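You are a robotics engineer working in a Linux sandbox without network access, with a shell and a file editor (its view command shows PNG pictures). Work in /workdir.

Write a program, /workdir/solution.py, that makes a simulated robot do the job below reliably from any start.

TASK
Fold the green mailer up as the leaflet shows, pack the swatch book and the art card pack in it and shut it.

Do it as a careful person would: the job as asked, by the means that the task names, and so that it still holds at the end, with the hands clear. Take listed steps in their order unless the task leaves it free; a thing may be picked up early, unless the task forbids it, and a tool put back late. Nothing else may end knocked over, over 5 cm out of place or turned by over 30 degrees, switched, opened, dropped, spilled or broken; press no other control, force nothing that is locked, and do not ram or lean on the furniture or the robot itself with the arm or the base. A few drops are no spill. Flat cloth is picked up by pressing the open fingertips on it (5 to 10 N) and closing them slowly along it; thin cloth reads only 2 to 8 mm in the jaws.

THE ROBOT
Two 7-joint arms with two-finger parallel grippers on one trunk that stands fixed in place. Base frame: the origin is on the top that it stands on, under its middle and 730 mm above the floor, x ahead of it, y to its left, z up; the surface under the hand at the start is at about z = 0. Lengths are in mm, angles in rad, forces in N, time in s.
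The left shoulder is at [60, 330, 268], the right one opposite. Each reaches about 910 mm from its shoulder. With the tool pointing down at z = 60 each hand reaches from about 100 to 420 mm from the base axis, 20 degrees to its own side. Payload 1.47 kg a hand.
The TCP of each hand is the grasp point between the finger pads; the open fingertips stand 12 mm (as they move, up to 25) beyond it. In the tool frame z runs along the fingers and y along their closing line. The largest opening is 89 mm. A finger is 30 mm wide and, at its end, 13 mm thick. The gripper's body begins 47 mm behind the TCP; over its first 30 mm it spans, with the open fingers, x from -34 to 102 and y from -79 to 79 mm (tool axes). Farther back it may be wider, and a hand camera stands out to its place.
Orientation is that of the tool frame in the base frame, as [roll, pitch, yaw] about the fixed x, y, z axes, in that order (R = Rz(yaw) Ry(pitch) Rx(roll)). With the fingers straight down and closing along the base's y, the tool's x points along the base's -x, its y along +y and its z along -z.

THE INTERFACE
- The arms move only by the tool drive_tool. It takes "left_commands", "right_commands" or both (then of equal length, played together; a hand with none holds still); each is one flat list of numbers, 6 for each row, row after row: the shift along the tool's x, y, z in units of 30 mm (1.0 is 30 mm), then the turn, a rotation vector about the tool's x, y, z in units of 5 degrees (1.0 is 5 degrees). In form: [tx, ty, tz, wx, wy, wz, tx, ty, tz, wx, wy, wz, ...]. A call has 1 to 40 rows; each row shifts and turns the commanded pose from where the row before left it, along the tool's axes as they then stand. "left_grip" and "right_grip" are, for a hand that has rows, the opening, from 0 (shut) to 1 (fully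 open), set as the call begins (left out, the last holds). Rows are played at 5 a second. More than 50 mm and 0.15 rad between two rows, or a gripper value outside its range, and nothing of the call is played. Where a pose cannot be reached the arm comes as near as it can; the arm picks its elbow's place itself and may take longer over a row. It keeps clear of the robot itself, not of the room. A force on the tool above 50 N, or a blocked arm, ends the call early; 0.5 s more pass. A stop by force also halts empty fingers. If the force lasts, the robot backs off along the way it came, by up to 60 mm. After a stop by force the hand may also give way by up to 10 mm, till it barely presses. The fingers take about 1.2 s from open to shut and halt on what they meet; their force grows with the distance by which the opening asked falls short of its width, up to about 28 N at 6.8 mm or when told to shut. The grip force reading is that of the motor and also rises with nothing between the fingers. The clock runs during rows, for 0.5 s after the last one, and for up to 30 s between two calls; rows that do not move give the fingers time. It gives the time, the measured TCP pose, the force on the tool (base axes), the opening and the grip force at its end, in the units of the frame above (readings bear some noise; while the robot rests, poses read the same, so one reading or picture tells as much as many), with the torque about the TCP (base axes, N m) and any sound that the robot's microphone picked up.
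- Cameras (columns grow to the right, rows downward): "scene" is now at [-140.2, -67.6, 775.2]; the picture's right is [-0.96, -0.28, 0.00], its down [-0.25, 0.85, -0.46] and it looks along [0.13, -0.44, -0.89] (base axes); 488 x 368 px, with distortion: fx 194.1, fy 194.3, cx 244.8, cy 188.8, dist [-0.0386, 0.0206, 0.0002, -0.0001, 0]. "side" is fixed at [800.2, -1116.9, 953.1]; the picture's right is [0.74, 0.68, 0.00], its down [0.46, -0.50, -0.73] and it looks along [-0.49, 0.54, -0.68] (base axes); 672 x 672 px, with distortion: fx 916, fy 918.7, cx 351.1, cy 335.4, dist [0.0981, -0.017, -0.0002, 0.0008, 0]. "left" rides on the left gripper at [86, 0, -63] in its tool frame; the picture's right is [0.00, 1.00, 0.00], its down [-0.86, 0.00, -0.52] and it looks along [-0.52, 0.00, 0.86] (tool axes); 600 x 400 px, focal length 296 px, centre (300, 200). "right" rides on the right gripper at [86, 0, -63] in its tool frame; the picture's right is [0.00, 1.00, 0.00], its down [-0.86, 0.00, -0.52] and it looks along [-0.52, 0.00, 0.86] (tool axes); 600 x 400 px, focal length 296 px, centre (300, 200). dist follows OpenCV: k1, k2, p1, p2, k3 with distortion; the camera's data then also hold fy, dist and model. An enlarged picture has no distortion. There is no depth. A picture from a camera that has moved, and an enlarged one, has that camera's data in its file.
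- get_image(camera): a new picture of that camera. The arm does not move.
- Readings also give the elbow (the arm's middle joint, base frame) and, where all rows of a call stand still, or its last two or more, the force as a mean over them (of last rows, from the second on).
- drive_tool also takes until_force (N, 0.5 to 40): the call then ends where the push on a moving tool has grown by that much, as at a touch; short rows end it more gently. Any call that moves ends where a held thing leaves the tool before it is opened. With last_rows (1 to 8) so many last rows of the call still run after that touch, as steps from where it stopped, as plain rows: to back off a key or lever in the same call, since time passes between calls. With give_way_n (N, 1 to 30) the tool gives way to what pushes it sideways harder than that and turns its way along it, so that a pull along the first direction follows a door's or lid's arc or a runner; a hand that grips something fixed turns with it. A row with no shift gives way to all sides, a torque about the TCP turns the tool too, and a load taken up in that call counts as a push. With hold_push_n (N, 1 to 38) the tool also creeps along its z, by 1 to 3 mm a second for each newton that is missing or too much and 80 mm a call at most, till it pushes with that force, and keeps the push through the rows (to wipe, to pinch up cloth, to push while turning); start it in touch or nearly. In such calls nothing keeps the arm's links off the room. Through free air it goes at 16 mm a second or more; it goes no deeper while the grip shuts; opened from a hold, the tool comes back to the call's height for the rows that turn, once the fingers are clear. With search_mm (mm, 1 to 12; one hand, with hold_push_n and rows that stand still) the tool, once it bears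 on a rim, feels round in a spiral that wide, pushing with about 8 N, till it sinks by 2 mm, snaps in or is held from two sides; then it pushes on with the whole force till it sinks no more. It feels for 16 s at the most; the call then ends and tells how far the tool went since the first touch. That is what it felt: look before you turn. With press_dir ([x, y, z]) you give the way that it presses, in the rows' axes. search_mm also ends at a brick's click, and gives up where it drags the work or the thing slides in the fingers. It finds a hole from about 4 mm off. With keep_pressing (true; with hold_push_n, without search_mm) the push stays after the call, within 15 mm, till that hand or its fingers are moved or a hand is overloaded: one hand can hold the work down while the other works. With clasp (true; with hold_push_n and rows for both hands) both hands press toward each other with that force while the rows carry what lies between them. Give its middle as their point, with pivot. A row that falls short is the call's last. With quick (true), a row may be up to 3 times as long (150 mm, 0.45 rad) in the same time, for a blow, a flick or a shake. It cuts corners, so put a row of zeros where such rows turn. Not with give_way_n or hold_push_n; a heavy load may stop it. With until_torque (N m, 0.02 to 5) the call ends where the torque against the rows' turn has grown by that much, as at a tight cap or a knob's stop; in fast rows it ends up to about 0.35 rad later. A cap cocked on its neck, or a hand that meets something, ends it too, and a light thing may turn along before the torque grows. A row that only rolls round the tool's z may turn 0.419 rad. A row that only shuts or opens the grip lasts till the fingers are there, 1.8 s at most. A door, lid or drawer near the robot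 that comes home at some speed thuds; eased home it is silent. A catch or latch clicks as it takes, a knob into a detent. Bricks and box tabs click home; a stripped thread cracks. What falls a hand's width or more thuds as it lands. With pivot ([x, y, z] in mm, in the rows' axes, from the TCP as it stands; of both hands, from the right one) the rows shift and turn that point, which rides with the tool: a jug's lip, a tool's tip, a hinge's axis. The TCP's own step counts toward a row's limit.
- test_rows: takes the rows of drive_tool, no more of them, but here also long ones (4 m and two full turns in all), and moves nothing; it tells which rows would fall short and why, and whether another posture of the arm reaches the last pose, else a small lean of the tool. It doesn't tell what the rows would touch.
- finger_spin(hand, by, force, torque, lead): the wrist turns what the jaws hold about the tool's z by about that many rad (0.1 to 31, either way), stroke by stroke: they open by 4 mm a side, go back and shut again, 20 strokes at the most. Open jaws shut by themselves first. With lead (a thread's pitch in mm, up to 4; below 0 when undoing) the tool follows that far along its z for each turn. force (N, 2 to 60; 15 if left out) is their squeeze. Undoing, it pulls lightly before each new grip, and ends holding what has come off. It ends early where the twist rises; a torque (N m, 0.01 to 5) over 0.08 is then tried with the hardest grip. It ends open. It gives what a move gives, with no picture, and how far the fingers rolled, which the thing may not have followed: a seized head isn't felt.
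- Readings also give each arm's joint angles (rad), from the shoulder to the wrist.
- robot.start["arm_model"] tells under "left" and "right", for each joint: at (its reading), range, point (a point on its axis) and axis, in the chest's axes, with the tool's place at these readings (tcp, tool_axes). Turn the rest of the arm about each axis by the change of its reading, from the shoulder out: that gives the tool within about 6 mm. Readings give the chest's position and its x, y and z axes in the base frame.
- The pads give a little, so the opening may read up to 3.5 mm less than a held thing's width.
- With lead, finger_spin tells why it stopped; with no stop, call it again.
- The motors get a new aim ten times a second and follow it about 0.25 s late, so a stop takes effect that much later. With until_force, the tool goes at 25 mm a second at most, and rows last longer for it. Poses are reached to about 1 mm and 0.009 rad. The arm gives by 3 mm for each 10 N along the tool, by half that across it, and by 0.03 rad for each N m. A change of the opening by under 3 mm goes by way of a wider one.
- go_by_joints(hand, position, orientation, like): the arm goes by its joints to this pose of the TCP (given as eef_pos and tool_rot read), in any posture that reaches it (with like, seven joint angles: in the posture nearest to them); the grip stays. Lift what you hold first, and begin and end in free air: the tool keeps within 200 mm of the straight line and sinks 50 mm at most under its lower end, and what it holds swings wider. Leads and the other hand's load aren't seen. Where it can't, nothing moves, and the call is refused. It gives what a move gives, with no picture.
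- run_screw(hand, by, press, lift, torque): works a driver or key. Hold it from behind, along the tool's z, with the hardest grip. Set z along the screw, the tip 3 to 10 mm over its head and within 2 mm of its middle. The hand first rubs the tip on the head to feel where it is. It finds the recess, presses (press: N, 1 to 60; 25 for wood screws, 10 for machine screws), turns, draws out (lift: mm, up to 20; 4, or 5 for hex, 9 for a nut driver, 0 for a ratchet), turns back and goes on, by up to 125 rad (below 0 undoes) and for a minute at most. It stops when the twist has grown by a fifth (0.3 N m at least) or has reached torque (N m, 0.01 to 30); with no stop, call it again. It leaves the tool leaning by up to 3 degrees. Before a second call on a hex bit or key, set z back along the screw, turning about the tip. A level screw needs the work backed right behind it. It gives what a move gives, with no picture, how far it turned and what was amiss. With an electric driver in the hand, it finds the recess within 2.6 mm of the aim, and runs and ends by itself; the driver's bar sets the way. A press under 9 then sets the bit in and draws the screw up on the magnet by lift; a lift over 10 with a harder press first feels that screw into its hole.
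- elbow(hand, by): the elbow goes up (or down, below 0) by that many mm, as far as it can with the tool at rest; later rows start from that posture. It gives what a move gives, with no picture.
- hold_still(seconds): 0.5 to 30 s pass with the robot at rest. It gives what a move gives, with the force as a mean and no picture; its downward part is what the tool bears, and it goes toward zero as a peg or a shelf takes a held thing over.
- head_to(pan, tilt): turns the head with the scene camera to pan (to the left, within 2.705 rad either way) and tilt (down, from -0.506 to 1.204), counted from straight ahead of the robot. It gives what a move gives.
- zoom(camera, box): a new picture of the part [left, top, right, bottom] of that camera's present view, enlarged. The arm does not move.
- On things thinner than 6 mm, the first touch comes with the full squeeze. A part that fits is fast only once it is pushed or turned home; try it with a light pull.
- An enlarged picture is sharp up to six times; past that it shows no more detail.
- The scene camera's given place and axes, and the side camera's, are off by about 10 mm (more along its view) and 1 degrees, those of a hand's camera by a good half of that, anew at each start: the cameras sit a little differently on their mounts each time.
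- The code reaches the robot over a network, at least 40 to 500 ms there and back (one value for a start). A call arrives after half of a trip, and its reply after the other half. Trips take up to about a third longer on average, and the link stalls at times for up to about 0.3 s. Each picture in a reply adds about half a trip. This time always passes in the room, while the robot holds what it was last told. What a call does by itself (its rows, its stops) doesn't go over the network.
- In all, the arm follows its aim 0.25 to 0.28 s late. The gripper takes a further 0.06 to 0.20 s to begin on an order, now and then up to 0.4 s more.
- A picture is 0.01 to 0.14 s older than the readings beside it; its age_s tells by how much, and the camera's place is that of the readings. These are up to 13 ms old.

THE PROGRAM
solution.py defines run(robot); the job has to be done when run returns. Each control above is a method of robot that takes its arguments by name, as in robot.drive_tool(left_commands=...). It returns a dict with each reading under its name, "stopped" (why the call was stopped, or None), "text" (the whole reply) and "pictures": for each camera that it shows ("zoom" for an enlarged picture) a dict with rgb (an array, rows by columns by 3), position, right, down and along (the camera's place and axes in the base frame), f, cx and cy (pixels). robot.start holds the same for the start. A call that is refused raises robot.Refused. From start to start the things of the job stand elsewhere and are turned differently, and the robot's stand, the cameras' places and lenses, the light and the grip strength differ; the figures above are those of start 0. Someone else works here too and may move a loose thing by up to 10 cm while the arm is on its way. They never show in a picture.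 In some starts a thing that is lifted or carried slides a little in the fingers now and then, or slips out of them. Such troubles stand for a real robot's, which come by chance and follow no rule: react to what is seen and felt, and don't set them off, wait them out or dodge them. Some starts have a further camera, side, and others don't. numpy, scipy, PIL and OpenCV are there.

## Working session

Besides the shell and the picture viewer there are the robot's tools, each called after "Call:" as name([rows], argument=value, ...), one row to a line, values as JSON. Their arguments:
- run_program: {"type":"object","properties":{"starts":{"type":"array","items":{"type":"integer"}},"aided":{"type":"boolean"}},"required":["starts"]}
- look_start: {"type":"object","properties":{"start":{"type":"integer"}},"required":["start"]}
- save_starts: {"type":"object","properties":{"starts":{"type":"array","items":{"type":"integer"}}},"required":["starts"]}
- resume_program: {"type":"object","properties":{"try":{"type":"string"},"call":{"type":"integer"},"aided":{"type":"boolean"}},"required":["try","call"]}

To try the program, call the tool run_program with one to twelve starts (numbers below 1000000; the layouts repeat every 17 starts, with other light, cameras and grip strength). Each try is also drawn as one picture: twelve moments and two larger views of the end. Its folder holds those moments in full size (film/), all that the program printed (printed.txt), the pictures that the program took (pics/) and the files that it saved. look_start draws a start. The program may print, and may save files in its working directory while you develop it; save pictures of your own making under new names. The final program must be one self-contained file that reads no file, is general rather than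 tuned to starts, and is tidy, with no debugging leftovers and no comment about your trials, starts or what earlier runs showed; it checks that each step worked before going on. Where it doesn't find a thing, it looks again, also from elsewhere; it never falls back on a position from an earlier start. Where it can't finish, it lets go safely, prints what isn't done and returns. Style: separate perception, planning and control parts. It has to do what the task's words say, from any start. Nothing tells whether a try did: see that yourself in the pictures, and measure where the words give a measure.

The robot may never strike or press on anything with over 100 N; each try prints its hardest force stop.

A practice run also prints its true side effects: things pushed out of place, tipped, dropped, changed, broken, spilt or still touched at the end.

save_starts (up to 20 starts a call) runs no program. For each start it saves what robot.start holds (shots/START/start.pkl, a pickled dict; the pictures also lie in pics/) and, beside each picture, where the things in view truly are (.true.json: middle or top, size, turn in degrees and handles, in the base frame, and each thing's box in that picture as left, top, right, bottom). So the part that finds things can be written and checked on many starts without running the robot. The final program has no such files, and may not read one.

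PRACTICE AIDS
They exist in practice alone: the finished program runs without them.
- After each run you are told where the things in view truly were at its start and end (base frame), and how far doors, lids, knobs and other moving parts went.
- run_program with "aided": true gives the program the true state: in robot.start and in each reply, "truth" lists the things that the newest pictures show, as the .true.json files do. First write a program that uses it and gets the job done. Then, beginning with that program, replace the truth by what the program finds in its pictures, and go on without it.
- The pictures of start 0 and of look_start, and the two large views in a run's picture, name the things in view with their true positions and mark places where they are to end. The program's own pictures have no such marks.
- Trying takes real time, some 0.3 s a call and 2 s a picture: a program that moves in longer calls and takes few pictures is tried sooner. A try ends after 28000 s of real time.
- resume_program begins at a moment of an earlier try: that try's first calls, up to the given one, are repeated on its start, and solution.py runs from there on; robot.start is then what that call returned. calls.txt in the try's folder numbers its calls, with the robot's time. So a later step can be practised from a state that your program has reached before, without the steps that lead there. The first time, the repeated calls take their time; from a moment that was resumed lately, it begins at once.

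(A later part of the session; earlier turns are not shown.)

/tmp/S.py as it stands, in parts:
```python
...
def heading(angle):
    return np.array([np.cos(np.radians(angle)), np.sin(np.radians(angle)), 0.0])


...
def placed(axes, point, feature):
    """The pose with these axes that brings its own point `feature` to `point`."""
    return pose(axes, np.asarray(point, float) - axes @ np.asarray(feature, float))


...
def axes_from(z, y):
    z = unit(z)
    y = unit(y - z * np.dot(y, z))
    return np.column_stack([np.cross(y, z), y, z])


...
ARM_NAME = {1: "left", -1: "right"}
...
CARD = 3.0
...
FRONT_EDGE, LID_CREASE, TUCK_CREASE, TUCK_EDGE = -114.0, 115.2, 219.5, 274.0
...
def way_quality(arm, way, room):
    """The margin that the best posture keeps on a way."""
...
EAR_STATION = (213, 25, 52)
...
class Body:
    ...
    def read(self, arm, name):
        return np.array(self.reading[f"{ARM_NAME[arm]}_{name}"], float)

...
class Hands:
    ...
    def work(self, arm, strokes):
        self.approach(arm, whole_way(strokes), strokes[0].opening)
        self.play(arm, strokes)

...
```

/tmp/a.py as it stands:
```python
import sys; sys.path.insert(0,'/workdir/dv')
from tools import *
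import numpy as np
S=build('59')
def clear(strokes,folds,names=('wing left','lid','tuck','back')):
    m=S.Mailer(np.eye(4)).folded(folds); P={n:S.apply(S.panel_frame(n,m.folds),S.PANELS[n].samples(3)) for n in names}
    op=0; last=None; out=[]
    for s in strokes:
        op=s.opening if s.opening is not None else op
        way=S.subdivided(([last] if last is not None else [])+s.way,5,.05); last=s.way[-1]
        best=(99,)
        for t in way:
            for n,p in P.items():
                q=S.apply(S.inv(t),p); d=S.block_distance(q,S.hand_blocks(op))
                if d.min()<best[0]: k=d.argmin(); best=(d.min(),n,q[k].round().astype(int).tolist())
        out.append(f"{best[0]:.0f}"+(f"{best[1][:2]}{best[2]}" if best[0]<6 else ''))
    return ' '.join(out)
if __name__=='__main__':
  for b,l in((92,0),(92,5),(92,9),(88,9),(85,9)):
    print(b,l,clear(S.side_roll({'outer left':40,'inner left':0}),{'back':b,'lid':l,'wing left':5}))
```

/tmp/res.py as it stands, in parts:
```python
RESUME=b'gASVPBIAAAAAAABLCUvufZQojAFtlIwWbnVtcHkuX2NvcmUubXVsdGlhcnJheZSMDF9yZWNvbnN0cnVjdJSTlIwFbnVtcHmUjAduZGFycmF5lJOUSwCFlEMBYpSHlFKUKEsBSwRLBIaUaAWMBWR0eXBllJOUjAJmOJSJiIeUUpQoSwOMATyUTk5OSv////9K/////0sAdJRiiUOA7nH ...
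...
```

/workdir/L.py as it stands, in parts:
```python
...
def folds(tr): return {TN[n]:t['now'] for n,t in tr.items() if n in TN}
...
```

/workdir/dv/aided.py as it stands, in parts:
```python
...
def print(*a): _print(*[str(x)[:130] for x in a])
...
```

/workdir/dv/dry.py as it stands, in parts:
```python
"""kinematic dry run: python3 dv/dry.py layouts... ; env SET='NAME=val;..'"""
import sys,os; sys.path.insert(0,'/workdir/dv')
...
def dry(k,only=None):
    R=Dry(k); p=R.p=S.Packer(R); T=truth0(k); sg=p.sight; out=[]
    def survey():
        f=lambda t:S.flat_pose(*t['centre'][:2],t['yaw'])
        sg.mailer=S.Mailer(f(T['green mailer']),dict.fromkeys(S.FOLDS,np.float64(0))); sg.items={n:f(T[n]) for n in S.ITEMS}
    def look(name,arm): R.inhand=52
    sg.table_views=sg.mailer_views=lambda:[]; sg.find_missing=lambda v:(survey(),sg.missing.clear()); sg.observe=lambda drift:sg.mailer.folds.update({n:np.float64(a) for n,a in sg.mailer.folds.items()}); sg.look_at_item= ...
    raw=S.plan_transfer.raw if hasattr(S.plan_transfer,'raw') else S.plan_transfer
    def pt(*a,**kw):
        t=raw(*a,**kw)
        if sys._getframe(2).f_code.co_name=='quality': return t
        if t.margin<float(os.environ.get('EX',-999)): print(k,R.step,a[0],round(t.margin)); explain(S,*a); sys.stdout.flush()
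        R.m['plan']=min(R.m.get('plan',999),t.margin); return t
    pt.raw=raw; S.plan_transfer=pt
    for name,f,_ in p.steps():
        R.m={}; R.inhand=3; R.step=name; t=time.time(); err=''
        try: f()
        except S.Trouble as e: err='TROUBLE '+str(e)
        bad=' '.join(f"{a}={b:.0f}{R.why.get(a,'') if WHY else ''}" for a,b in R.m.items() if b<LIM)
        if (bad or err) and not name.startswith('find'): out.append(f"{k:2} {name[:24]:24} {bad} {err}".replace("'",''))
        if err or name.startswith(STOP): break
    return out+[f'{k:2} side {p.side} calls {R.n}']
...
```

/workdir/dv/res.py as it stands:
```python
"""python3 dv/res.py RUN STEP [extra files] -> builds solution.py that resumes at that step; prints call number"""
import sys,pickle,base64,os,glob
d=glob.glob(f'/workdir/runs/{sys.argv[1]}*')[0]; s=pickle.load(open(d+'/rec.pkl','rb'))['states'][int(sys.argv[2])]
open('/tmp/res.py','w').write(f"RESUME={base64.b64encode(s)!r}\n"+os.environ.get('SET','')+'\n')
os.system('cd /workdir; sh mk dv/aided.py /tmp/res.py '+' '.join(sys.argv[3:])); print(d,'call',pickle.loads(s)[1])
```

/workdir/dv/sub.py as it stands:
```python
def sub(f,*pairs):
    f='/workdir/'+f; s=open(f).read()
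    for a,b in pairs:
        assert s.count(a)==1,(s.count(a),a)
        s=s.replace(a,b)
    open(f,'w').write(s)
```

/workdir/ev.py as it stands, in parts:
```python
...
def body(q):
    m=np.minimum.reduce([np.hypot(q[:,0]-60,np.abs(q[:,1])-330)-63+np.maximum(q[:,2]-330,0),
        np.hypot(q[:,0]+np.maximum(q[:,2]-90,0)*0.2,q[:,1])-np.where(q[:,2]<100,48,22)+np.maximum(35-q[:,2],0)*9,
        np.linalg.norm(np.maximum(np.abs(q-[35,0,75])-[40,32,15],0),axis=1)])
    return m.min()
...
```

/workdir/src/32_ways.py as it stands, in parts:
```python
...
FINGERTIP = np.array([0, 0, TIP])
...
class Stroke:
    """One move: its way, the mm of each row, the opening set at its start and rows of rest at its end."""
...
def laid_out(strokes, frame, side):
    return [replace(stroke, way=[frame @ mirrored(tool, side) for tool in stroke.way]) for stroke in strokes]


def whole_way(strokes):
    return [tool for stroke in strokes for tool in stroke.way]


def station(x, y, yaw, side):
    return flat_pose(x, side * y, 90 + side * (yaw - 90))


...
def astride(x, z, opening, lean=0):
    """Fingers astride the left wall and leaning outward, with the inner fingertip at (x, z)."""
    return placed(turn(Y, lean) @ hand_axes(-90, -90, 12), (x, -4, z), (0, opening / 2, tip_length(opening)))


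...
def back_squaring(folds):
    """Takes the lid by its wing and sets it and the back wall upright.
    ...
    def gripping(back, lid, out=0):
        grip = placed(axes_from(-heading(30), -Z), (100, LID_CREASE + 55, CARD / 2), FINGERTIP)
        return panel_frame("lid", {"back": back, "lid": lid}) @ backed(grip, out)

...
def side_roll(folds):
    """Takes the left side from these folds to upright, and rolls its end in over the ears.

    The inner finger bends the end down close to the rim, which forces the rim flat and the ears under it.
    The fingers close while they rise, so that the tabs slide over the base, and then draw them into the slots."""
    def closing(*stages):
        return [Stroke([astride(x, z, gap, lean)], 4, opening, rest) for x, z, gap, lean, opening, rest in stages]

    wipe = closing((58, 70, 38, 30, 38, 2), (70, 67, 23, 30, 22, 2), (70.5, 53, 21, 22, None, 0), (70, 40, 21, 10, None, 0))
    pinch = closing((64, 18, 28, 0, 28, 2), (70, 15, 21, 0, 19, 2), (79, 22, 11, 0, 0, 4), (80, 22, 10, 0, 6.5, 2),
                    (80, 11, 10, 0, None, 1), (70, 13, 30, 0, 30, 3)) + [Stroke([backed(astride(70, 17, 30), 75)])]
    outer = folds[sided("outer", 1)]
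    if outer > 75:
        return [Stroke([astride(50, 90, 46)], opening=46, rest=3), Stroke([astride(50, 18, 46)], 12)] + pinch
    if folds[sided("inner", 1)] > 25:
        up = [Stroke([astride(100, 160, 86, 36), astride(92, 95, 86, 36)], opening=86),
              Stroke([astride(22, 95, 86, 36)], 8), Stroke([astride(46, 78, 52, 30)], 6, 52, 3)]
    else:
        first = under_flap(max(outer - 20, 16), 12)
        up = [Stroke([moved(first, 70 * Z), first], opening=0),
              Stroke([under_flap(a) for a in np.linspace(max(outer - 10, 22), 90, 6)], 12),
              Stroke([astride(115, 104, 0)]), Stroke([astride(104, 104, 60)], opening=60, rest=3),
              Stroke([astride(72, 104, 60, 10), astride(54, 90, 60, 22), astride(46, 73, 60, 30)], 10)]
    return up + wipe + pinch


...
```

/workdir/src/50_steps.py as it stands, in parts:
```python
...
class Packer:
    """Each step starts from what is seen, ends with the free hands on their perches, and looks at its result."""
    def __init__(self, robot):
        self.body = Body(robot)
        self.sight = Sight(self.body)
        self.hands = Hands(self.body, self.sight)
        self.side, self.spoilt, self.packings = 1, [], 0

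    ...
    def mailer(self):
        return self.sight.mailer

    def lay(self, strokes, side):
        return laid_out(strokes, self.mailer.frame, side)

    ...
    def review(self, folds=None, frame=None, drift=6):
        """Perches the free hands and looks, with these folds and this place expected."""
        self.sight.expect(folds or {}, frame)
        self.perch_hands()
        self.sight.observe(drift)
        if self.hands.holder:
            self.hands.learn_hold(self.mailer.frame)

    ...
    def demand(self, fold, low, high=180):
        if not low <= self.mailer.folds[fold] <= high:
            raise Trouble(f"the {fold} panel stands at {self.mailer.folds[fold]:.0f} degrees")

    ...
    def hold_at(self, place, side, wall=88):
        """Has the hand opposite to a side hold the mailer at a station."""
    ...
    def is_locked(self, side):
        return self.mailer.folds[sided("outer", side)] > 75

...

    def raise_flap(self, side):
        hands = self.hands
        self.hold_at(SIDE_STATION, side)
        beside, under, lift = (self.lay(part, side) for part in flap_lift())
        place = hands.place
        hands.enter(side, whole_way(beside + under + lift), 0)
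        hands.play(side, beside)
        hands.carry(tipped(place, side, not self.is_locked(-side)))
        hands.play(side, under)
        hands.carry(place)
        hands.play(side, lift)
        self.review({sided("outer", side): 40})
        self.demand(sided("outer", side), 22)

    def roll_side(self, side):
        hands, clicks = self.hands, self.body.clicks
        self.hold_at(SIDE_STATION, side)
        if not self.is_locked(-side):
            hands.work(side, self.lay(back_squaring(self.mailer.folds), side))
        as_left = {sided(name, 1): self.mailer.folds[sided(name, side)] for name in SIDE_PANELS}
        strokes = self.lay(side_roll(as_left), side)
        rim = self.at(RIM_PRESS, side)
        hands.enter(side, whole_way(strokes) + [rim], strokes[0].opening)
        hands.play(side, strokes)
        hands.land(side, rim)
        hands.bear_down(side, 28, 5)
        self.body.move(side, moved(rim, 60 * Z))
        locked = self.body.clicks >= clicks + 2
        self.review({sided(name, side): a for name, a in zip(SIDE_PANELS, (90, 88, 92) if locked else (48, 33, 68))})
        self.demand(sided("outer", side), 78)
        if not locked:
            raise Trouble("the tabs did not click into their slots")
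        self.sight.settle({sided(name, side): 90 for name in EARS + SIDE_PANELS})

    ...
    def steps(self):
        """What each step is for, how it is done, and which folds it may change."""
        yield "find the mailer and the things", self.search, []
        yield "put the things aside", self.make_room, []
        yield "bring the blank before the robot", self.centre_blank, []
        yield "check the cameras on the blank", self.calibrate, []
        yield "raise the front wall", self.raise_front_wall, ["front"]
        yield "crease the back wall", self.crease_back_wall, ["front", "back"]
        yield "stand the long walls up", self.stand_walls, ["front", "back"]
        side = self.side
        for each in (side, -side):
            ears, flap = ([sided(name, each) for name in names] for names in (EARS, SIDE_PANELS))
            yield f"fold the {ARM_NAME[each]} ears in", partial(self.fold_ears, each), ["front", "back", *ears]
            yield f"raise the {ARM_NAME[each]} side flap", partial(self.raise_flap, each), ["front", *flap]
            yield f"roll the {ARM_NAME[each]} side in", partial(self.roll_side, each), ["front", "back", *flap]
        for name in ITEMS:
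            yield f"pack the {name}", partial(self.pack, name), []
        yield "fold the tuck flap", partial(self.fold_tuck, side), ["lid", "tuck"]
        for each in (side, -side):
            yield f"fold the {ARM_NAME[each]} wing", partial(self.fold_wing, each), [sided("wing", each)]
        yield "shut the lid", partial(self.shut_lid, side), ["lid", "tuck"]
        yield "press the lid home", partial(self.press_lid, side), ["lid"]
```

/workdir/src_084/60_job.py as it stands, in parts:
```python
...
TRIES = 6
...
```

```bash
cd /workdir && export OMP_NUM_THREADS=1 OPENBLAS_NUM_THREADS=1 && python3 - <<'E'
import sys; sys.path.insert(0,'dv')
from sub import sub
sub('src/32_ways.py',("placed(axes_from(-heading(30), -Z), (100, LID_CREASE + 55, CARD / 2), FINGERTIP)","placed(axes_from(-heading(42), -Z), (102, LID_CREASE + 58, CARD / 2), FINGERTIP)"))
sub('src/50_steps.py',("""        if not self.is_locked(-side):
            hands.work(side, self.lay(back_squaring(self.mailer.folds), side))
""",""),
("""        hands, clicks = self.hands, self.body.clicks
""","""        hands, clicks = self.hands, self.body.clicks
        self.square_back(side)
"""),
("""    def raise_flap(self, side):
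""","""    def square_back(self, side):
        \"\"\"Sets the back wall and the lid upright, unless they are so already or a side holds them.\"\"\"
        if self.is_locked(-side) or self.mailer.folds["back"] > 84 and self.mailer.folds["lid"] < 3:
            return
        self.hold_at(EAR_STATION, side)
        self.hands.work(side, self.lay(back_squaring(self.mailer.folds), side))
        self.review({"back": 87, "lid": 0})
        self.demand("back", 80)

    def raise_flap(self, side):
"""),
("""            yield f"raise the {ARM_NAME[each]} side flap",""","""            yield "set the back wall upright", partial(self.square_back, each), ["front", "back", "lid"]
            yield f"raise the {ARM_NAME[each]} side flap","""))
sub('dv/dry.py',("sg.observe=lambda drift:sg.mailer.folds.update({n:np.float64(a) for n,a in sg.mailer.folds.items()})","sg.observe=lambda drift:sg.mailer.folds.update({n:np.float64(74 if n=='back' and 'ears' in R.step else a) for n,a in sg.mailer.folds.items()})"))
E
STOP='roll' LIM=25 timeout 500 python3 dv/dry.py 6 5 | grep -E "roll|side |set the"
```

```text
 6 put the things aside     leaf=11l[417,222,439] arm=18r[260,-290,27]q4[ 0.4 -0.3 -0.2 3. -0.1 0.6 -2.9] wide=-24r[317,-279,141] plan=17 
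 6 set the back wall uprigh wide=15r[237,-211,184] 
 6 raise the right side fla leaf=12r[282,-212,27] arm=21r[275,-183,36]own[ 0.2 -0.2 0.3 3.  1.  0.6 -0.7] wide=8l[253,98,59] plan=19 
 6 roll the right side in   plan=19 arm=25r[278,-194,62]q4[ 0.2 -0.4 0.2 3.  0.8 0.7 -0.6] other=8r[260,-48,115] wide=14r[278,-194,130] 
 6 side -1 calls 154
 5 put the things aside     plan=11 leaf=11r[417,-222,439] arm=17r[260,-365,27]q4[-0.4 -0.3 0.3 3.  0.1 0.6 2.9] wide=4r[318,-375,69] 
 5 set the back wall uprigh wide=15r[237,-211,184] 
 5 raise the right side fla leaf=12r[282,-212,27] arm=21r[275,-183,36]own[ 0.2 -0.2 0.3 3.  1.  0.6 -0.7] wide=8l[253,98,59] plan=19 
 5 roll the right side in   plan=19 arm=25r[278,-194,62]q4[ 0.2 -0.4 0.2 3.  0.8 0.7 -0.6] other=8r[260,-48,115] wide=14r[278,-194,130] 
 5 side -1 calls 186
```

```bash
cd /workdir && cat > dv/x.py <<'E'
TRACE=('roll',); WATCH='or tr ir ba li ber wr fr'; TRIES=3; STOP='roll'
_k,_n,_s=pickle.loads(base64.b64decode(RESUME)); RESUME=base64.b64encode(pickle.dumps((_k+1,_n,_s)))
E
python3 dv/res.py 084_start6 10 dv/x.py; sed -n 243,246p runs/084_start6/calls.txt | cut -c1-150
```

```text
/workdir/runs/084_start6 call 243
243 488.2 s zoom
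244 502.7 s go_by_joints
245 504.1 s drive_tool
246 504.3 s zoom
```

Call:
resume_program(try="084_start6", call=243, aided=true)

```text
start 6: the program ran to its end; ended at 714 s after 184 calls; force stops 0; side effects: none; picture: runs/085_start6/film.png
truly, at the start (base frame, mm): green mailer middle [265.0, -9.0, 2.0], turned 92.0 degrees; swatch book middle [246.0, -392.0, 9.0], turned 88.0 degrees; green mailer inside top [261.0, -9.0, 3.0], turned 92.0 degrees; art card pack middle [262.0, 266.0, 9.0], turned 38.0 degrees; green mailer right front ear middle [344.0, 104.0, 2.0], turned to -0.0 degrees (shut 90.0, open 0.0); green mailer front wall middle [349.0, -5.0, 2.0], turned to -0.0 degrees (shut 90.0, open 0.0); green mailer right outer wall middle [260.0, 110.0, 2.0], turned to -0.0 degrees (shut 90.0, open 0.0); green mailer right wall top middle [259.0, 144.0, 2.0], turned to 0.0 degrees (shut 90.0, open 0.0); green mailer right inner wall middle [257.0, 177.0, 2.0], turned to 0.0 degrees (shut 90.0, open 0.0); green mailer left front ear middle [353.0, -114.0, 2.0], turned to -0.0 degrees (shut 90.0, open 0.0); green mailer left inner wall middle [273.0, -195.0, 2.0], turned to 0.0 degrees (shut 90.0, open 0.0); green mailer right back ear middle [178.0, 96.0, 2.0], turned to 0.0 degrees (shut 90.0, open 0.0); green mailer left wall top middle [272.0, -161.0, 2.0], turned to 0.0 degrees (shut 90.0, open 0.0); green mailer back wall middle [181.0, -12.0, 2.0], turned to -0.0 degrees (shut 90.0, open 0.0); green mailer left outer wall middle [271.0, -128.0, 2.0], turned to -0.0 degrees (shut 90.0, open 0.0); green mailer left back ear middle [187.0, -121.0, 2.0], turned to 0.0 degrees (shut 90.0, open 0.0)
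truly, at the end (base frame, mm): green mailer middle [216.0, 24.0, 2.0], turned 105.0 degrees; swatch book middle [246.0, -392.0, 9.0], turned 88.0 degrees; green mailer inside top [213.0, 23.0, 3.0], turned 105.0 degrees; art card pack middle [256.0, -290.0, 9.0], turned -180.0 degrees; green mailer tuck flap middle [161.0, 9.0, 194.0], turned to 0.8 degrees (shut 90.0, open 0.0); green mailer left lid wing middle [188.0, -87.0, 115.0], turned to 0.4 degrees (shut 90.0, open 0.0); green mailer right lid wing middle [136.0, 105.0, 115.0], turned to 0.1 degrees (shut 90.0, open 0.0); green mailer left wall top middle [239.0, -59.0, 62.0], turned to 92.7 degrees (shut 90.0, open 0.0); green mailer right front ear middle [241.0, 143.0, 31.0], turned to -0.8 degrees (shut 90.0, open 0.0); green mailer lid middle [162.0, 9.0, 115.0], turned to 1.0 degrees (shut 90.0, open 0.0); green mailer left front ear middle [269.0, -50.0, 32.0], turned to 89.5 degrees (shut 90.0, open 0.0); green mailer left outer wall middle [240.0, -62.0, 32.0], turned to 89.5 degrees (shut 90.0, open 0.0); green mailer front wall middle [270.0, 38.0, 32.0], turned to 87.9 degrees (shut 90.0, open 0.0); green mailer left inner wall middle [238.0, -55.0, 32.0], turned to 86.6 degrees (shut 90.0, open 0.0); green mailer left back ear middle [209.0, -67.0, 31.0], turned to 89.5 degrees (shut 90.0, open 0.0); green mailer right outer wall middle [185.0, 139.0, 2.0], turned to 0.8 degrees (shut 90.0, open 0.0)
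truly, parts that move: green mailer right front ear turns from 90 (shut) to 0 (open) degrees: -0 at the start, -2.4 to -0 on the way, -0.8 at the end; green mailer front wall turns from 90 (shut) to 0 (open) degrees: -0 at the start, -0 to 137.5 on the way, 87.9 at the end; green mailer right outer wall turns from 90 (shut) to 0 (open) degrees: -0 at the start, -0.1 to 2.7 on the way, 0.8 at the end; green mailer right wall top turns from 90 (shut) to 0 (open) degrees: 0 at the start, -0.6 to 2.3 on the way, 1 at the end; green mailer right inner wall turns from 90 (shut) to 0 (open) degrees: 0 at the start, 0 to 1.8 on the way, 1.1 at the end; green mailer left front ear turns from 90 (shut) to 0 (open) degrees: -0 at the start, -2.4 to 171.3 on the way, 89.5 at the end; green mailer left inner wall turns from 90 (shut) to 0 (open) degrees: 0 at the start, 0 to 109.3 on the way, 86.6 at the end; green mailer right back ear turns from 90 (shut) to 0 (open) degrees: 0 at the start, -53.6 to 0.2 on the way, -21.5 at the end
Trying to roll the right side in: the mailer has been moved.
Trying to roll the right side in: the tabs did not click into their slots.
Trying to roll the right side in: the tabs did not click into their slots.
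Not done: roll the right side in.
596s 427 calls cpu 47
```

```bash
cd /workdir; cut -c1-170 runs/085_start6/log.txt | sed 's/roll the right //' | head -120; grep -n click runs/085_start6/calls.txt | head
```

```text
244  go_by l p[296, 114, 147] w44 F[0, 0, 0][1, 0, 0]  
245  drive l p[295, 112, 132] w50 F[0, 1, 0][0, 0, 0]   | ba87 fr88 ir86 tr93 li6
-- e0 confirm  24.0,2.1,-0.8  !! 8s
== s0 @243 side in F1 (215,28,105) fr88 li6 fer90 tr93 ba87 bel-21 ir86 TROUBLE the mailer has been moved v4
255  drive l p[296, 112, 132] w60 F[0, 0, 0][0, 0, 0]   | ba87 fr88 ir86 tr93 li6
257  drive l p[305, 124, 206] w60 F[0, 1, 0][0, -1, 1]   | ba87 fr88 tr93 li6
259  go_by l p[359, 188, 380] w60 F[0, 0, 0][0, 0, 0]  
-- e1 observe  s0.97 0.0,0.0,-0.3 tr93-37  11s
263  go_by l p[285, 110, 149] w60 F[0, 0, 0][0, 1, 0]  
264  drive l p[286, 110, 134] w50 F[-1, -1, 1][0, 0, 0]   | ba87 fr88 ir86 tr93 li6
-- e2 confirm  0.1,0.0,-0.3   3s
268  drive l p[254, 93, 47] w50 F[0, 0, 0][-1, 0, 0]   | ba87 fr88 ir86 tr93 li6
270  drive l p[254, 93, 48] w3 F[0, 0, 1][0, 0, 0]   | ba87 fr88 ir86 tr93 li6
272  drive l p[226, 49, 48] w3 F[0, 0, 0][0, 0, 1]   | ba87 fr88 ir86 tr93 li6
-- e3 observe  s0.94 0.6,0.6,-0.2 tr93-37  5s
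276  go_by r p[270, -185, 188] w0 F[1, 0, 0][-1, 0, 0]  
277  drive r p[270, -185, 174] w44 F[-1, 1, 0][-1, 0, 1]   | ba87 fr88 ir86 tr93 li6
279  drive r p[270, -185, 174] w44 F[0, 0, 1][0, 0, 1]   | ba87 fr88 ir86 tr93 li6
281  drive r p[245, -157, 137] w44 F[1, 0, 1][0, 1, 1]   | ba87 fr88 ber89 ir86 or90 tr93 li6
283  drive r p[245, -156, 137] w3 F[-1, -1, -1][0, 2, 0]   | ba87 fr88 ber89 ir86 or90 tr93 li6
285  drive r p[242, -157, 137] w3 F[-2, 4, 0][0, -3, 0]   | ba87 fr88 ber89 ir86 or90 tr93
287  drive r p[242, -156, 137] w30 F[1, -1, 0][0, 0, 0]   | ba87 fr88 ber89 ir86 or90 tr93
289  drive r p[267, -188, 174] w30 F[1, 0, 0][0, 0, 0]   | ba87 fr88 ir86 tr93
291  go_by r p[359, -188, 381] w30 F[0, 0, -1][0, 0, 0]  
-- e4 observe  s0.96 0.5,0.6,-0.3 tr93-37  5s
294  drive l p[253, 93, 50] w3 F[0, 0, -1][0, 1, 0]   | ba87 fr88 ir86 tr93 li2
-- e5 observe  s0.91 1.0,-0.2,-0.1 tr93-37  5s
298  go_by r p[295, -118, 210] w30 F[-1, 0, -1][0, 0, 0]  
299  drive r p[242, -42, 112] w46 F[0, 1, 0][-1, 0, -1]   | ba87 fr88 ber89 ir86 or90 tr93 li2
301  drive r p[242, -42, 112] w46 F[0, -1, 0][-1, 0, 0]   | ba87 fr88 ber89 ir86 or90 tr93 li2
303  drive r p[243, -38, 41] w46 F[0, 0, 0][0, 0, 0]   | ba87 fr88 ber89 ir86 or90 tr93 li2
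305  drive r p[244, -44, 41] w28 F[0, 0, -2][0, 0, 0]   | ba87 fr88 ber89 ir86 or90 tr93 li2
307  drive r p[244, -47, 38] w19 F[0, 0, -1][1, 0, 1]   | ba87 fr87 ber89 ir87 or90 tr93 li2
309  drive r p[245, -53, 43] w10 F[-1, 2, 5][2, -3, -5]   | ba87 fr87 ber89 ir88 or90 tr93
311  drive r p[245, -53, 44] w10 F[-1, 2, 6][1, -3, -7]   | ba87 fr87 ber90 ir88 or90 tr93
313  drive r p[246, -51, 37] w10 F[2, 2, -2][-2, -2, 3]   | ba87 fr87 ber90 ir88 or90 tr93
315  drive r p[246, -51, 37] w30 F[0, 0, 0][0, 0, 0]   | ba87 fr87 ber89 ir88 or90 tr92
317  drive r p[261, -48, 114] w30 F[0, 1, 0][0, 1, -1]   | ba87 fr87 ber89 ir88 or90 tr92 li2
319  drive r p[241, -52, 103] w0 F[0, 1, 0][0, 1, -1]   | ba87 fr87 ber89 ir88 or90 tr92 li2
321  drive r p[240, -51, 92] w0 F[0, 0, -1][1, 1, 1] stopped in row 6 (right hand): the force on the tool changed  | ba87 fr87 ber89 ir88 or90 tr92 li2
323  drive r p[242, -50, 90] w0 F[0, -1, -4][-2, 0, 5]   | ba87 fr88 ber89 ir88 or90 tr92 li2
325  drive r p[242, -50, 90] w0 F[1, 1, -5][-4, -4, 16]   | ba87 fr88 ber90 ir88 or90 tr92 li2
327  drive r p[242, -50, 89] w0 F[2, 1, -5][-6, -4, 22]   | ba87 fr88 ber90 ir87 or90 tr93 li2
329  drive r p[242, -49, 89] w0 F[2, 2, -5][-11, -8, 30]   | ba87 fr88 ber90 ir86 or90 tr94 li2
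331  drive r p[243, -49, 150] w0 F[0, 1, 0][0, -1, 0]   | fr87 ber89 ir86 or90 tr93 li2
333  go_by r p[359, -188, 381] w0 F[0, 0, 0][-1, 0, 0]  
-- e6 observe  s0.97 0.8,-0.1,-0.1 tr93-40  5s
== s1 @262 side in F33 (213,27,106) fr87 ba87 bel-21 fer89 li2 ir86 tr93 TROUBLE the tabs did not click into their slots v21
339  drive l p[253, 93, 49] w44 F[0, 0, -1][0, 0, 0]   | ba87 fr87 ir86 tr93 li3
341  drive l p[253, 102, 123] w44 F[0, 1, 0][1, 1, 0]   | ba87 fr87 ir86 tr93 li3
343  go_by l p[359, 188, 381] w44 F[0, 0, 1][-1, 0, 1]  
-- e7 observe  s0.97 0.2,-0.3,-0.0 tr93-52 ir86+16  12s
347  go_by l p[283, 110, 149] w44 F[1, 0, 1][0, 0, 0]  
348  drive l p[283, 110, 134] w50 F[1, 0, 0][-1, 0, 0]   | ba87 fr87 ir86 tr93 li3
-- e8 confirm  0.1,-0.1,-0.1   3s
352  drive l p[252, 92, 51] w50 F[0, -1, -1][0, 0, 0]   | ba87 fr87 ir86 or90 tr93 li3
354  drive l p[253, 92, 52] w3 F[-1, 0, 0][0, 0, 0]   | ba87 fr87 ir86 or90 tr93 li3
356  drive l p[225, 50, 51] w3 F[2, 0, 3][0, 0, -1]   | ba87 fr88 ir86 or90 tr93 li3
-- e9 observe  s0.95 0.6,0.7,-0.1 ir86+16 tr93-52  4s
360  go_by r p[266, -188, 189] w0 F[0, 0, 3][0, -1, 0]  
361  drive r p[266, -188, 173] w44 F[-6, 8, 23][0, 0, 1]   | ba87 fr88 ir86 tr93 li3
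363  drive r p[266, -188, 173] w44 F[1, 0, 2][0, 0, 0]   | ba87 fr88 ir86 tr93 li3
365  drive r p[242, -155, 137] w44 F[0, 1, 3][0, -1, -1]   | ba87 fr88 ber89 ir86 or90 tr93 li3
367  drive r p[242, -155, 137] w3 F[0, 1, 3][0, 0, 0]   | ba87 fr88 ber89 ir86 or90 tr93 li3
369  drive r p[241, -155, 137] w3 F[-1, 2, 4][0, -3, 1]   | ba88 fr88 ber90 ir86 or90 tr93
371  drive r p[241, -154, 137] w30 F[0, 0, 1][0, 0, 0]   | ba88 fr88 ber90 ir86 or90 tr93
373  drive r p[264, -186, 174] w30 F[1, 1, 1][0, -1, 0]   | ba88 fr88 ir86 tr93
375  go_by r p[359, -188, 381] w30 F[1, 0, 2][1, 0, 0]  
-- e10 observe  s0.97 0.7,0.6,-0.2 ir86+15 tr93-52  5s
378  drive l p[256, 87, 51] w4 F[-2, -1, 8][0, 1, 1]   | ba88 fr88 ir86 or90 tr93
-- e11 observe  s0.99 0.2,0.0,0.1 ir86+17 tr93-51  4s
382  go_by r p[295, -120, 210] w30 F[0, 2, 10][0, 0, 0]  
383  drive r p[244, -44, 113] w46 F[0, -1, 5][0, 1, 1]   | ba88 fr88 ber90 ir86 or90 tr93
385  drive r p[244, -44, 113] w46 F[0, 1, 10][-1, 0, 0]   | ba88 fr88 ber90 ir86 or90 tr93
387  drive r p[245, -45, 41] w46 F[-1, 0, 6][0, 0, -1]   | ba88 fr88 ber90 ir86 or90 tr93
389  drive r p[246, -50, 42] w28 F[1, 0, 4][0, 0, 0]   | ba88 fr88 ber90 ir86 or90 tr93
391  drive r p[246, -53, 40] w19 F[-1, 1, 8][-1, 0, 0]   | ba88 fr88 ber90 ir86 or90 tr93
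393  drive r p[248, -56, 46] w10 F[-1, 1, 9][1, -2, -6]   | ba88 fr88 ber90 ir88 or90 tr93
395  drive r p[247, -57, 46] w10 F[-2, 0, 9][2, 1, -4]   | ba88 fr88 ber90 ir88 or90 tr93
397  drive r p[248, -56, 41] w10 F[-1, -2, 5][-2, -3, 14]   | ba88 fr88 ber90 ir88 or90 tr93
399  drive r p[247, -57, 37] w30 F[0, -2, 7][0, -1, 1]   | ba88 fr88 ber90 ir88 or90 tr92
401  drive r p[262, -54, 113] w30 F[0, -1, 5][0, 0, -2]   | ba88 fr88 ber90 ir88 or90 tr92
403  drive r p[242, -58, 101] w0 F[0, -2, 6][0, 1, 0]   | ba88 fr88 ber90 ir88 or90 tr92
405  drive r p[242, -57, 90] w0 F[1, -1, 0][0, 0, 2] stopped in row 6 (right hand): the force on the tool changed  | ba88 fr88 ber90 ir88 or90 tr92
407  drive r p[243, -57, 90] w0 F[0, 0, 1][-5, -1, 11]   | ba88 fr88 ber90 ir88 or90 tr92
409  drive r p[243, -56, 90] w0 F[1, 2, 0][-8, -5, 21]   | ba88 fr88 ber90 ir88 or90 tr92
411  drive r p[243, -56, 90] w0 F[0, 2, 0][-9, -6, 26]   | ba88 fr88 ber90 ir88 or90 tr93
413  drive r p[243, -56, 90] w0 F[0, 2, 0][-10, -10, 32]   | ba88 fr88 ber90 ir86 or90 tr94
415  drive r p[241, -57, 148] w0 F[1, 0, 0][0, 1, 0]   | ba88 fr88 ber90 ir87 or90 tr93
417  go_by r p[359, -188, 381] w0 F[0, 0, -1][0, 0, 0]  
-- e12 observe  s0.98 -0.3,-0.1,-0.2 tr93-40  5s
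== s2 @346 side in F35 (216,24,105) fr88 ba88 bel-22 fer90 ir87 tr93 or90 TROUBLE the tabs did not click into their slots v37
423  drive l p[257, 88, 51] w44 F[1, 0, 1][0, -1, 0]   | ba88 fr88 ir87 or90 tr93
425  drive l p[258, 98, 125] w44 F[0, 0, 0][0, 1, 0]   | ba88 fr88 ir87 tr93
427  go_by l p[360, 188, 381] w44 F[0, 0, -1][0, 0, 0]  
```

```bash
cd /workdir && export OMP_NUM_THREADS=1 OPENBLAS_NUM_THREADS=1 && python3 - <<'E'
import sys; sys.path.insert(0,'dv')
from sub import sub
sub('src/32_ways.py',("""Stroke([astride(46, 78, 52, 30)], 6, 52, 3)]
""","""Stroke([astride(46, 78, 52, 30)], 6, 52, 3)]
        up += closing((60, 77, 38, 36, 38, 2), (73.5, 75, 24, 43, 24, 2), (84, 71, 10.5, 48, 10, 2),
                      (81.5, 65, 14, 47, 13.5, 1), (79, 59, 17.5, 46, 17, 2), (76, 68, 21, 38, 21, 0))
        wipe = wipe[1:]
"""))
sub('src/50_steps.py',("hands, clicks = self.hands, self.body.clicks\n","hands, clicks = self.hands, self.clicks_before.setdefault(side, self.body.clicks)\n"),
("self.side, self.spoilt, self.packings = 1, [], 0","self.side, self.spoilt, self.packings, self.clicks_before = 1, [], 0, {}"))
E
cat > /tmp/b.py <<'E'
exec(open('/tmp/a.py').read().replace("__name__=='__main__'","0"))
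st=S.side_roll({'outer left':41,'inner left':66})
F=S.station(*S.SIDE_STATION,1)
print([round(max(-999,float(S.way_quality(1,S.whole_way(S.laid_out([s],F,1)),S.BARE_ROOM)))) for s in st], S.way_quality(1,S.whole_way(S.laid_out(st,F,1)),S.BARE_ROOM))
print(clear(st,{'back':88,'lid':1,'front':88},('wing left','lid','front','base')))
E
python3 /tmp/b.py
cat > dv/x.py <<'E'
TRACE=('roll',); WATCH='or tr ir ba li'; TRIES=3; STOP='roll'
_k,_n,_s=pickle.loads(base64.b64decode(RESUME)); RESUME=base64.b64encode(pickle.dumps((_k+1,_n,_s)))
_sq=Packer.square_back; _count=[0]
def _skip(self,side):
    _count[0]+=1
    if _count[0]>1: _sq(self,side)
Packer.square_back=_skip
E
python3 dv/res.py 084_start6 9 dv/x.py
```

```text
[62, 76, 76, 72, 66, 61, 58, 55, 66, 73, 70, 70, 62, 60, 63, 63, 57, 58, 91] 54.912518748178314
45 26 26 32 35 35 35 34 34 35 30 29 13 10 11 17 6 6 8
/workdir/runs/084_start6 call 199
```

Call:
resume_program(try="084_start6", call=199, aided=true)

```text
start 6: the program ran to its end; ended at 737 s after 278 calls; force stops 0; side effects: none; picture: runs/086_start6/film.png
truly, at the start (base frame, mm): green mailer middle [265.0, -9.0, 2.0], turned 92.0 degrees; swatch book middle [246.0, -392.0, 9.0], turned 88.0 degrees; green mailer inside top [261.0, -9.0, 3.0], turned 92.0 degrees; art card pack middle [262.0, 266.0, 9.0], turned 38.0 degrees; green mailer right front ear middle [344.0, 104.0, 2.0], turned to -0.0 degrees (shut 90.0, open 0.0); green mailer front wall middle [349.0, -5.0, 2.0], turned to -0.0 degrees (shut 90.0, open 0.0); green mailer right outer wall middle [260.0, 110.0, 2.0], turned to -0.0 degrees (shut 90.0, open 0.0); green mailer right wall top middle [259.0, 144.0, 2.0], turned to 0.0 degrees (shut 90.0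, open 0.0); green mailer right inner wall middle [257.0, 177.0, 2.0], turned to 0.0 degrees (shut 90.0, open 0.0); green mailer left front ear middle [353.0, -114.0, 2.0], turned to -0.0 degrees (shut 90.0, open 0.0); green mailer left inner wall middle [273.0, -195.0, 2.0], turned to 0.0 degrees (shut 90.0, open 0.0); green mailer right back ear middle [178.0, 96.0, 2.0], turned to 0.0 degrees (shut 90.0, open 0.0); green mailer left wall top middle [272.0, -161.0, 2.0], turned to 0.0 degrees (shut 90.0, open 0.0); green mailer back wall middle [181.0, -12.0, 2.0], turned to -0.0 degrees (shut 90.0, open 0.0); green mailer left outer wall middle [271.0, -128.0, 2.0], turned to -0.0 degrees (shut 90.0, open 0.0); green mailer left back ear middle [187.0, -121.0, 2.0], turned to 0.0 degrees (shut 90.0, open 0.0)
truly, at the end (base frame, mm): green mailer middle [213.0, 28.0, 2.0], turned 106.0 degrees; swatch book middle [246.0, -392.0, 9.0], turned 88.0 degrees; green mailer inside top [209.0, 27.0, 3.0], turned 106.0 degrees; art card pack middle [256.0, -290.0, 9.0], turned -180.0 degrees; green mailer left lid wing middle [175.0, -86.0, 114.0], turned to -0.1 degrees (shut 90.0, open 0.0); green mailer tuck flap middle [139.0, 7.0, 193.0], turned to 0.8 degrees (shut 90.0, open 0.0); green mailer left inner wall middle [243.0, -77.0, 62.0], turned to 68.8 degrees (shut 90.0, open 0.0); green mailer left wall top middle [250.0, -102.0, 45.0], turned to 41.9 degrees (shut 90.0, open 0.0); green mailer right lid wing middle [120.0, 105.0, 114.0], turned to 0.1 degrees (shut 90.0, open 0.0); green mailer right front ear middle [244.0, 150.0, 29.0], turned to -0.8 degrees (shut 90.0, open 0.0); green mailer left front ear middle [276.0, -43.0, 37.0], turned to 89.0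 degrees (shut 90.0, open 0.0); green mailer lid middle [147.0, 9.0, 114.0], turned to 1.3 degrees (shut 90.0, open 0.0); green mailer front wall middle [274.0, 46.0, 30.0], turned to 70.9 degrees (shut 90.0, open 0.0); green mailer left outer wall middle [244.0, -79.0, 22.0], turned to 40.7 degrees (shut 90.0, open 0.0); green mailer left back ear middle [203.0, -63.0, 34.0], turned to 91.1 degrees (shut 90.0, open 0.0); green mailer right outer wall middle [180.0, 142.0, 2.0], turned to 0.6 degrees (shut 90.0, open 0.0)
truly, parts that move: green mailer right front ear turns from 90 (shut) to 0 (open) degrees: -0 at the start, -2.4 to -0 on the way, -0.8 at the end; green mailer front wall turns from 90 (shut) to 0 (open) degrees: -0 at the start, -0 to 137.5 on the way, 70.9 at the end; green mailer right outer wall turns from 90 (shut) to 0 (open) degrees: -0 at the start, -0.1 to 2.7 on the way, 0.6 at the end; green mailer right wall top turns from 90 (shut) to 0 (open) degrees: 0 at the start, -0.6 to 2.3 on the way, 0.8 at the end; green mailer right inner wall turns from 90 (shut) to 0 (open) degrees: 0 at the start, 0 to 1.8 on the way, 0.9 at the end; green mailer left front ear turns from 90 (shut) to 0 (open) degrees: -0 at the start, -2.4 to 171.3 on the way, 89 at the end; green mailer left inner wall turns from 90 (shut) to 0 (open) degrees: 0 at the start, 0 to 115.6 on the way, 68.8 at the end; green mailer right back ear turns from 90 (shut) to 0 (open) degrees: 0 at the start, -53.6 to 0.2 on the way, -21.6 at the end
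Trying to roll the right side in: the outer right panel stands at 42 degrees.
Trying to roll the right side in: the outer right panel stands at 41 degrees.
Trying to roll the right side in: the outer right panel stands at 41 degrees.
Not done: roll the right side in.
828s 477 calls cpu 42
```

```bash
cd /workdir; cut -c1-170 runs/086_start6/log.txt | sed -E 's/roll the right (drive|go_by) //; s/stopped in row [0-9]+ \(right hand\): //' | head -100
```

```text
200  r p[330, -166, 172] w0 F[0, 0, 0][1, 0, 0]  
201  r p[278, -193, 110] w0 F[0, 0, 0][-1, -1, 1]   | ba77 or39
203  r p[278, -192, 37] w0 F[0, 0, -1][0, 0, 0]   | ba77 or39
205  r p[245, -69, 126] w0 F[0, 0, 0][0, -1, 0]   | ba77 ir4 or88 tr4 li6
207  r p[255, -81, 126] w0 F[0, 0, 0][0, 0, 0]   | ba77 ir4 or82 tr4
209  r p[259, -99, 124] w60 F[0, 0, 0][1, 0, 0]   | ba77 ir3 or87 tr4
211  r p[245, -49, 76] w61 F[-1, 1, -1][2, -1, 2]   | ba77 ir16 or90 tr67 li6
213  r p[246, -54, 83] w37 F[-1, 0, 0][1, -1, 2]   | ba78 ir12 or90 tr72 li6
215  r p[248, -61, 85] w25 F[-1, 2, -1][1, -2, 2] the held thing left the tool; 
216  r p[248, -59, 82] w24 F[-1, 0, -1][0, -2, 4]   | ba79 ir16 or90 tr77 li6
218  r p[248, -55, 76] w26 F[-1, -1, 0][1, -1, 1] the held thing left the tool; 
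219  r p[248, -55, 74] w22 F[-1, 2, 0][-1, -1, 6]   | ba80 ir75 or89 tr72 li6
221  r p[247, -53, 68] w26 F[0, -1, 2][0, 1, -1] the held thing left the tool; 
222  r p[245, -52, 63] w33 F[1, -2, -1][-1, 3, 0]   | ba80 ir86 or88 tr68 li6
224  r p[245, -46, 42] w28 F[0, -1, 0][0, 2, 1]   | ba80 ir96 or89 tr68 li6
226  r p[245, -48, 39] w19 F[1, -2, 0][0, 1, 1]   | ba80 ir102 or89 tr68 li6
228  r p[246, -52, 44] w10 F[-1, 1, 5][1, -1, -5]   | ba81 ir111 or90 tr69
230  r p[246, -52, 44] w10 F[-1, 0, 5][2, 1, -5]   | ba82 ir112 or90 tr68
232  r p[246, -52, 39] w9 F[1, -2, -1][-4, 0, 13]   | ba82 ir111 or90 tr69
234  r p[246, -53, 36] w30 F[1, -1, 0][0, 1, 1]   | ba82 ir104 or89 tr66
236  r p[260, -49, 114] w30 F[-1, 0, 0][0, 0, 0]   | ba82 ir65 or52 tr42 li5
238  r p[241, -52, 102] w0 F[1, 0, 0][0, 0, 0]   | ba82 ir70 or39 tr44 li5
240  r p[241, -52, 90] w0 F[-1, 0, -1][0, 0, 1] the force on the tool changed  | ba82 ir78 or32 tr47 li5
242  r p[241, -52, 89] w0 F[1, 0, 0][-2, 0, 7]   | ba82 ir78 or31 tr47 li5
244  r p[241, -52, 88] w0 F[1, 0, -2][-4, -1, 14]   | ba82 ir78 or31 tr47 li5
246  r p[242, -51, 86] w0 F[1, 0, 0][-9, -4, 25]   | ba83 ir78 or31 tr48 li5
248  r p[242, -51, 86] w0 F[1, 1, 0][-8, -4, 25]   | ba83 ir78 or31 tr48 li5
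250  r p[242, -51, 85] w0 F[1, 2, 0][-10, -5, 27]   | ba83 ir78 or30 tr48 li5
252  r p[243, -54, 148] w0 F[0, 0, -1][0, 0, -1]   | ba84 ir65 tr42 li5
254  r p[359, -188, 380] w0 F[0, 0, 0][0, 0, 0]  
-- e0 observe  s0.99 -1.3,-0.1,-0.2 ber87+5 ir65+9  8s
== s0 @199 roll the right side in F29 (214,29,105) fr87 ba84 bel-21 fer89 li5 ber87 ir65 TROUBLE the outer right panel stands at 42 degrees v4
263  l p[255, 94, 49] w44 F[0, -1, 0][0, 0, 0]   | ba84 ir65 li5
265  l p[256, 103, 123] w44 F[0, -1, 0][0, 0, 0]   | ba84 ir65 li5
267  l p[359, 188, 381] w44 F[0, 0, 0][0, -1, 0]  
-- e1 observe  s0.95 0.2,0.1,-0.2 ir65+5  12s
271  l p[295, 113, 148] w44 F[1, 0, 0][0, 0, 0]  
272  l p[295, 115, 133] w50 F[0, 0, 1][0, 0, 0]   | ba84 ir65 li5
-- e2 confirm  0.1,0.0,-0.2   3s
276  l p[254, 92, 50] w50 F[0, -1, 0][1, -1, 0]   | ba84 ir65 li5
278  l p[254, 93, 51] w3 F[0, 0, 1][-1, 0, 0]   | ba82 ir65 li5
280  l p[224, 47, 51] w3 F[0, -1, 0][1, 0, 1]   | ba82 ir65 li5
-- e3 observe  s0.94 -0.0,0.6,-0.2 ir65+5  5s
284  r p[255, -198, 188] w0 F[0, 1, 0][0, 1, 0]  
285  r p[255, -197, 172] w44 F[0, 0, 1][0, 1, 0]   | ba81 ir65 tr42 li5
287  r p[255, -197, 172] w44 F[0, 0, 0][1, 0, -1]   | ba81 ir65 tr42 li5
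289  r p[234, -166, 136] w44 F[0, 0, 0][-1, 0, 0]   | ba81 ir65 or41 tr42 li5
291  r p[234, -166, 136] w3 F[0, 1, 0][-1, 0, 0]   | ba82 ir65 or41 tr42 li5
293  r p[241, -159, 138] w3 F[-2, 2, 1][0, -3, 0]   | ba88 ir65 or41 tr42
295  r p[241, -158, 138] w30 F[1, -1, 0][1, -1, 1]   | ba87 ir65 or41 tr42 li3
297  r p[265, -191, 176] w30 F[0, 1, 1][0, 0, 0]   | ba87 ir65 tr42 li3
299  r p[359, -187, 381] w30 F[0, -1, 0][1, 0, 0]  
-- e4 observe  s0.96 -0.2,0.3,-0.2 ir65+5  4s
302  l p[255, 93, 51] w3 F[0, 1, 2][-1, 0, 0]   | ba82 ir65 li4
-- e5 observe  s0.98 -0.4,-0.1,-0.1 ir65+5  5s
306  r p[258, -106, 160] w30 F[-1, 2, 6][0, 0, -1]  
307  r p[258, -109, 145] w85 F[0, 0, 4][-1, 0, 0]   | ba81 ir65 or41 tr42
309  r p[258, -99, 79] w85 F[0, 0, 3][0, 0, 1]   | ba81 ir65 or41 tr42
311  r p[240, -32, 80] w86 F[0, 1, 3][-1, -2, 0]   | ba81 ir65 or87 tr42 li4
313  r p[245, -44, 85] w52 F[-1, 1, 3][1, -1, -1]   | ba81 ir65 or89 tr42 li4
315  r p[248, -54, 86] w38 F[0, 2, 3][1, 0, 0]   | ba81 ir65 or89 tr42 li4
317  r p[250, -64, 85] w24 F[0, 2, 2][1, -1, 1]   | ba81 ir65 or89 tr41 li4
319  r p[252, -70, 83] w10 F[0, 2, 3][0, -1, 0]   | ba81 ir65 or90 tr41 li4
321  r p[252, -68, 79] w15 F[0, 0, 3][0, 0, 6]   | ba81 ir66 or90 tr53 li4
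323  r p[251, -68, 73] w18 F[-1, 1, 4][0, -3, 9]   | ba81 ir75 or88 tr70 li4
325  r p[249, -65, 80] w21 F[-1, 1, 4][0, -2, -1]   | ba81 ir66 or87 tr42 li4
327  r p[247, -58, 82] w22 F[-1, 0, 4][0, -1, 0]   | ba81 ir66 or90 tr43 li4
329  r p[247, -55, 72] w23 F[0, 1, 3][0, -1, 2]   | ba81 ir84 or88 tr57 li4
331  r p[246, -49, 63] w22 F[0, 1, 6][0, 0, 1]   | ba81 ir94 or88 tr60 li4
333  r p[244, -44, 42] w28 F[0, 0, 2][-1, 1, 0]   | ba81 ir99 or89 tr62 li4
335  r p[244, -46, 39] w19 F[1, 0, 3][0, 1, 0]   | ba81 ir105 or89 tr65 li4
337  r p[245, -52, 44] w9 F[-1, 2, 6][2, -2, -7]   | ba81 ir114 or90 tr66
339  r p[245, -52, 45] w9 F[-1, 2, 7][2, -2, -7]   | ba82 ir114 or90 tr66 li4
341  r p[246, -50, 39] w9 F[1, 1, 2][-3, -3, 10]   | ba82 ir114 or90 tr66 li4
343  r p[245, -51, 37] w30 F[-1, 0, 3][0, 0, 0]   | ba82 ir104 or89 tr64
345  r p[259, -47, 114] w30 F[1, -1, 2][-1, 0, 0]   | ba82 ir68 or52 tr42 li4
347  r p[238, -50, 101] w0 F[-1, 0, 3][0, 0, 0]   | ba82 ir70 or44 tr42 li4
349  r p[240, -50, 93] w0 F[0, 0, 1][-1, 0, 0] the force on the tool changed  | ba82 ir76 or41 tr45 li4
351  r p[241, -50, 93] w0 F[0, 1, 1][-4, 0, 7]   | ba82 ir77 or41 tr45 li4
353  r p[241, -48, 92] w0 F[0, -1, -1][-6, -1, 19]   | ba82 ir77 or42 tr45 li4
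355  r p[240, -47, 91] w0 F[0, 1, 1][-8, 0, 22]   | ba82 ir77 or43 tr45 li4
357  r p[240, -47, 91] w0 F[2, 0, 0][-10, -1, 25]   | ba83 ir77 or43 tr45 li4
359  r p[241, -46, 91] w0 F[1, 0, 0][-10, -2, 27]   | ba83 ir78 or44 tr45 li4
361  r p[241, -52, 152] w0 F[0, -1, 1][0, 0, 0]   | ba83 ir68 tr42 li4
363  r p[359, -187, 381] w0 F[0, -1, 1][-1, 0, 0]  
-- e6 observe  s0.98 -0.6,0.4,-0.3 ber91-6 ir68+6  5s
== s1 @270 roll the right side in F29 (215,29,106) fr88 ba83 bel-22 fer86 li4 ber91 ir68 TROUBLE the outer right panel stands at 41 degrees v21
369  l p[255, 93, 51] w44 F[0, 0, 0][0, 0, 0]   | ba83 ir68 li4
371  l p[256, 103, 126] w44 F[-1, 0, 1][0, 0, 0]   | ba83 ir68 li4
373  l p[359, 188, 381] w44 F[0, 0, 0][0, 0, 0]  
-- e7 observe  s0.96 0.1,0.2,-0.2   9s
377  l p[297, 116, 147] w44 F[0, 0, 0][0, -1, 0]  
378  l p[298, 116, 133] w50 F[-1, 0, 1][1, 0, 0]   | ba83 ir68 li4
-- e8 confirm  0.2,0.2,-0.3   3s
382  l p[258, 93, 52] w50 F[1, 0, 0][0, -1, 0]   | ba83 ir68 li4
384  l p[258, 93, 52] w3 F[0, -1, 0][-1, 0, 0]   | ba82 ir68 li4
386  l p[226, 49, 52] w3 F[2, 1, 5][0, 0, -1]   | ba81 ir68 li4
-- e9 observe  s0.94 -0.2,0.6,-0.2   5s
390  r p[250, -197, 187] w0 F[0, -1, 2][-1, 1, 0]  
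391  r p[250, -197, 173] w45 F[0, 1, 5][0, 0, 0]   | ba80 ir68 tr42 li4
```

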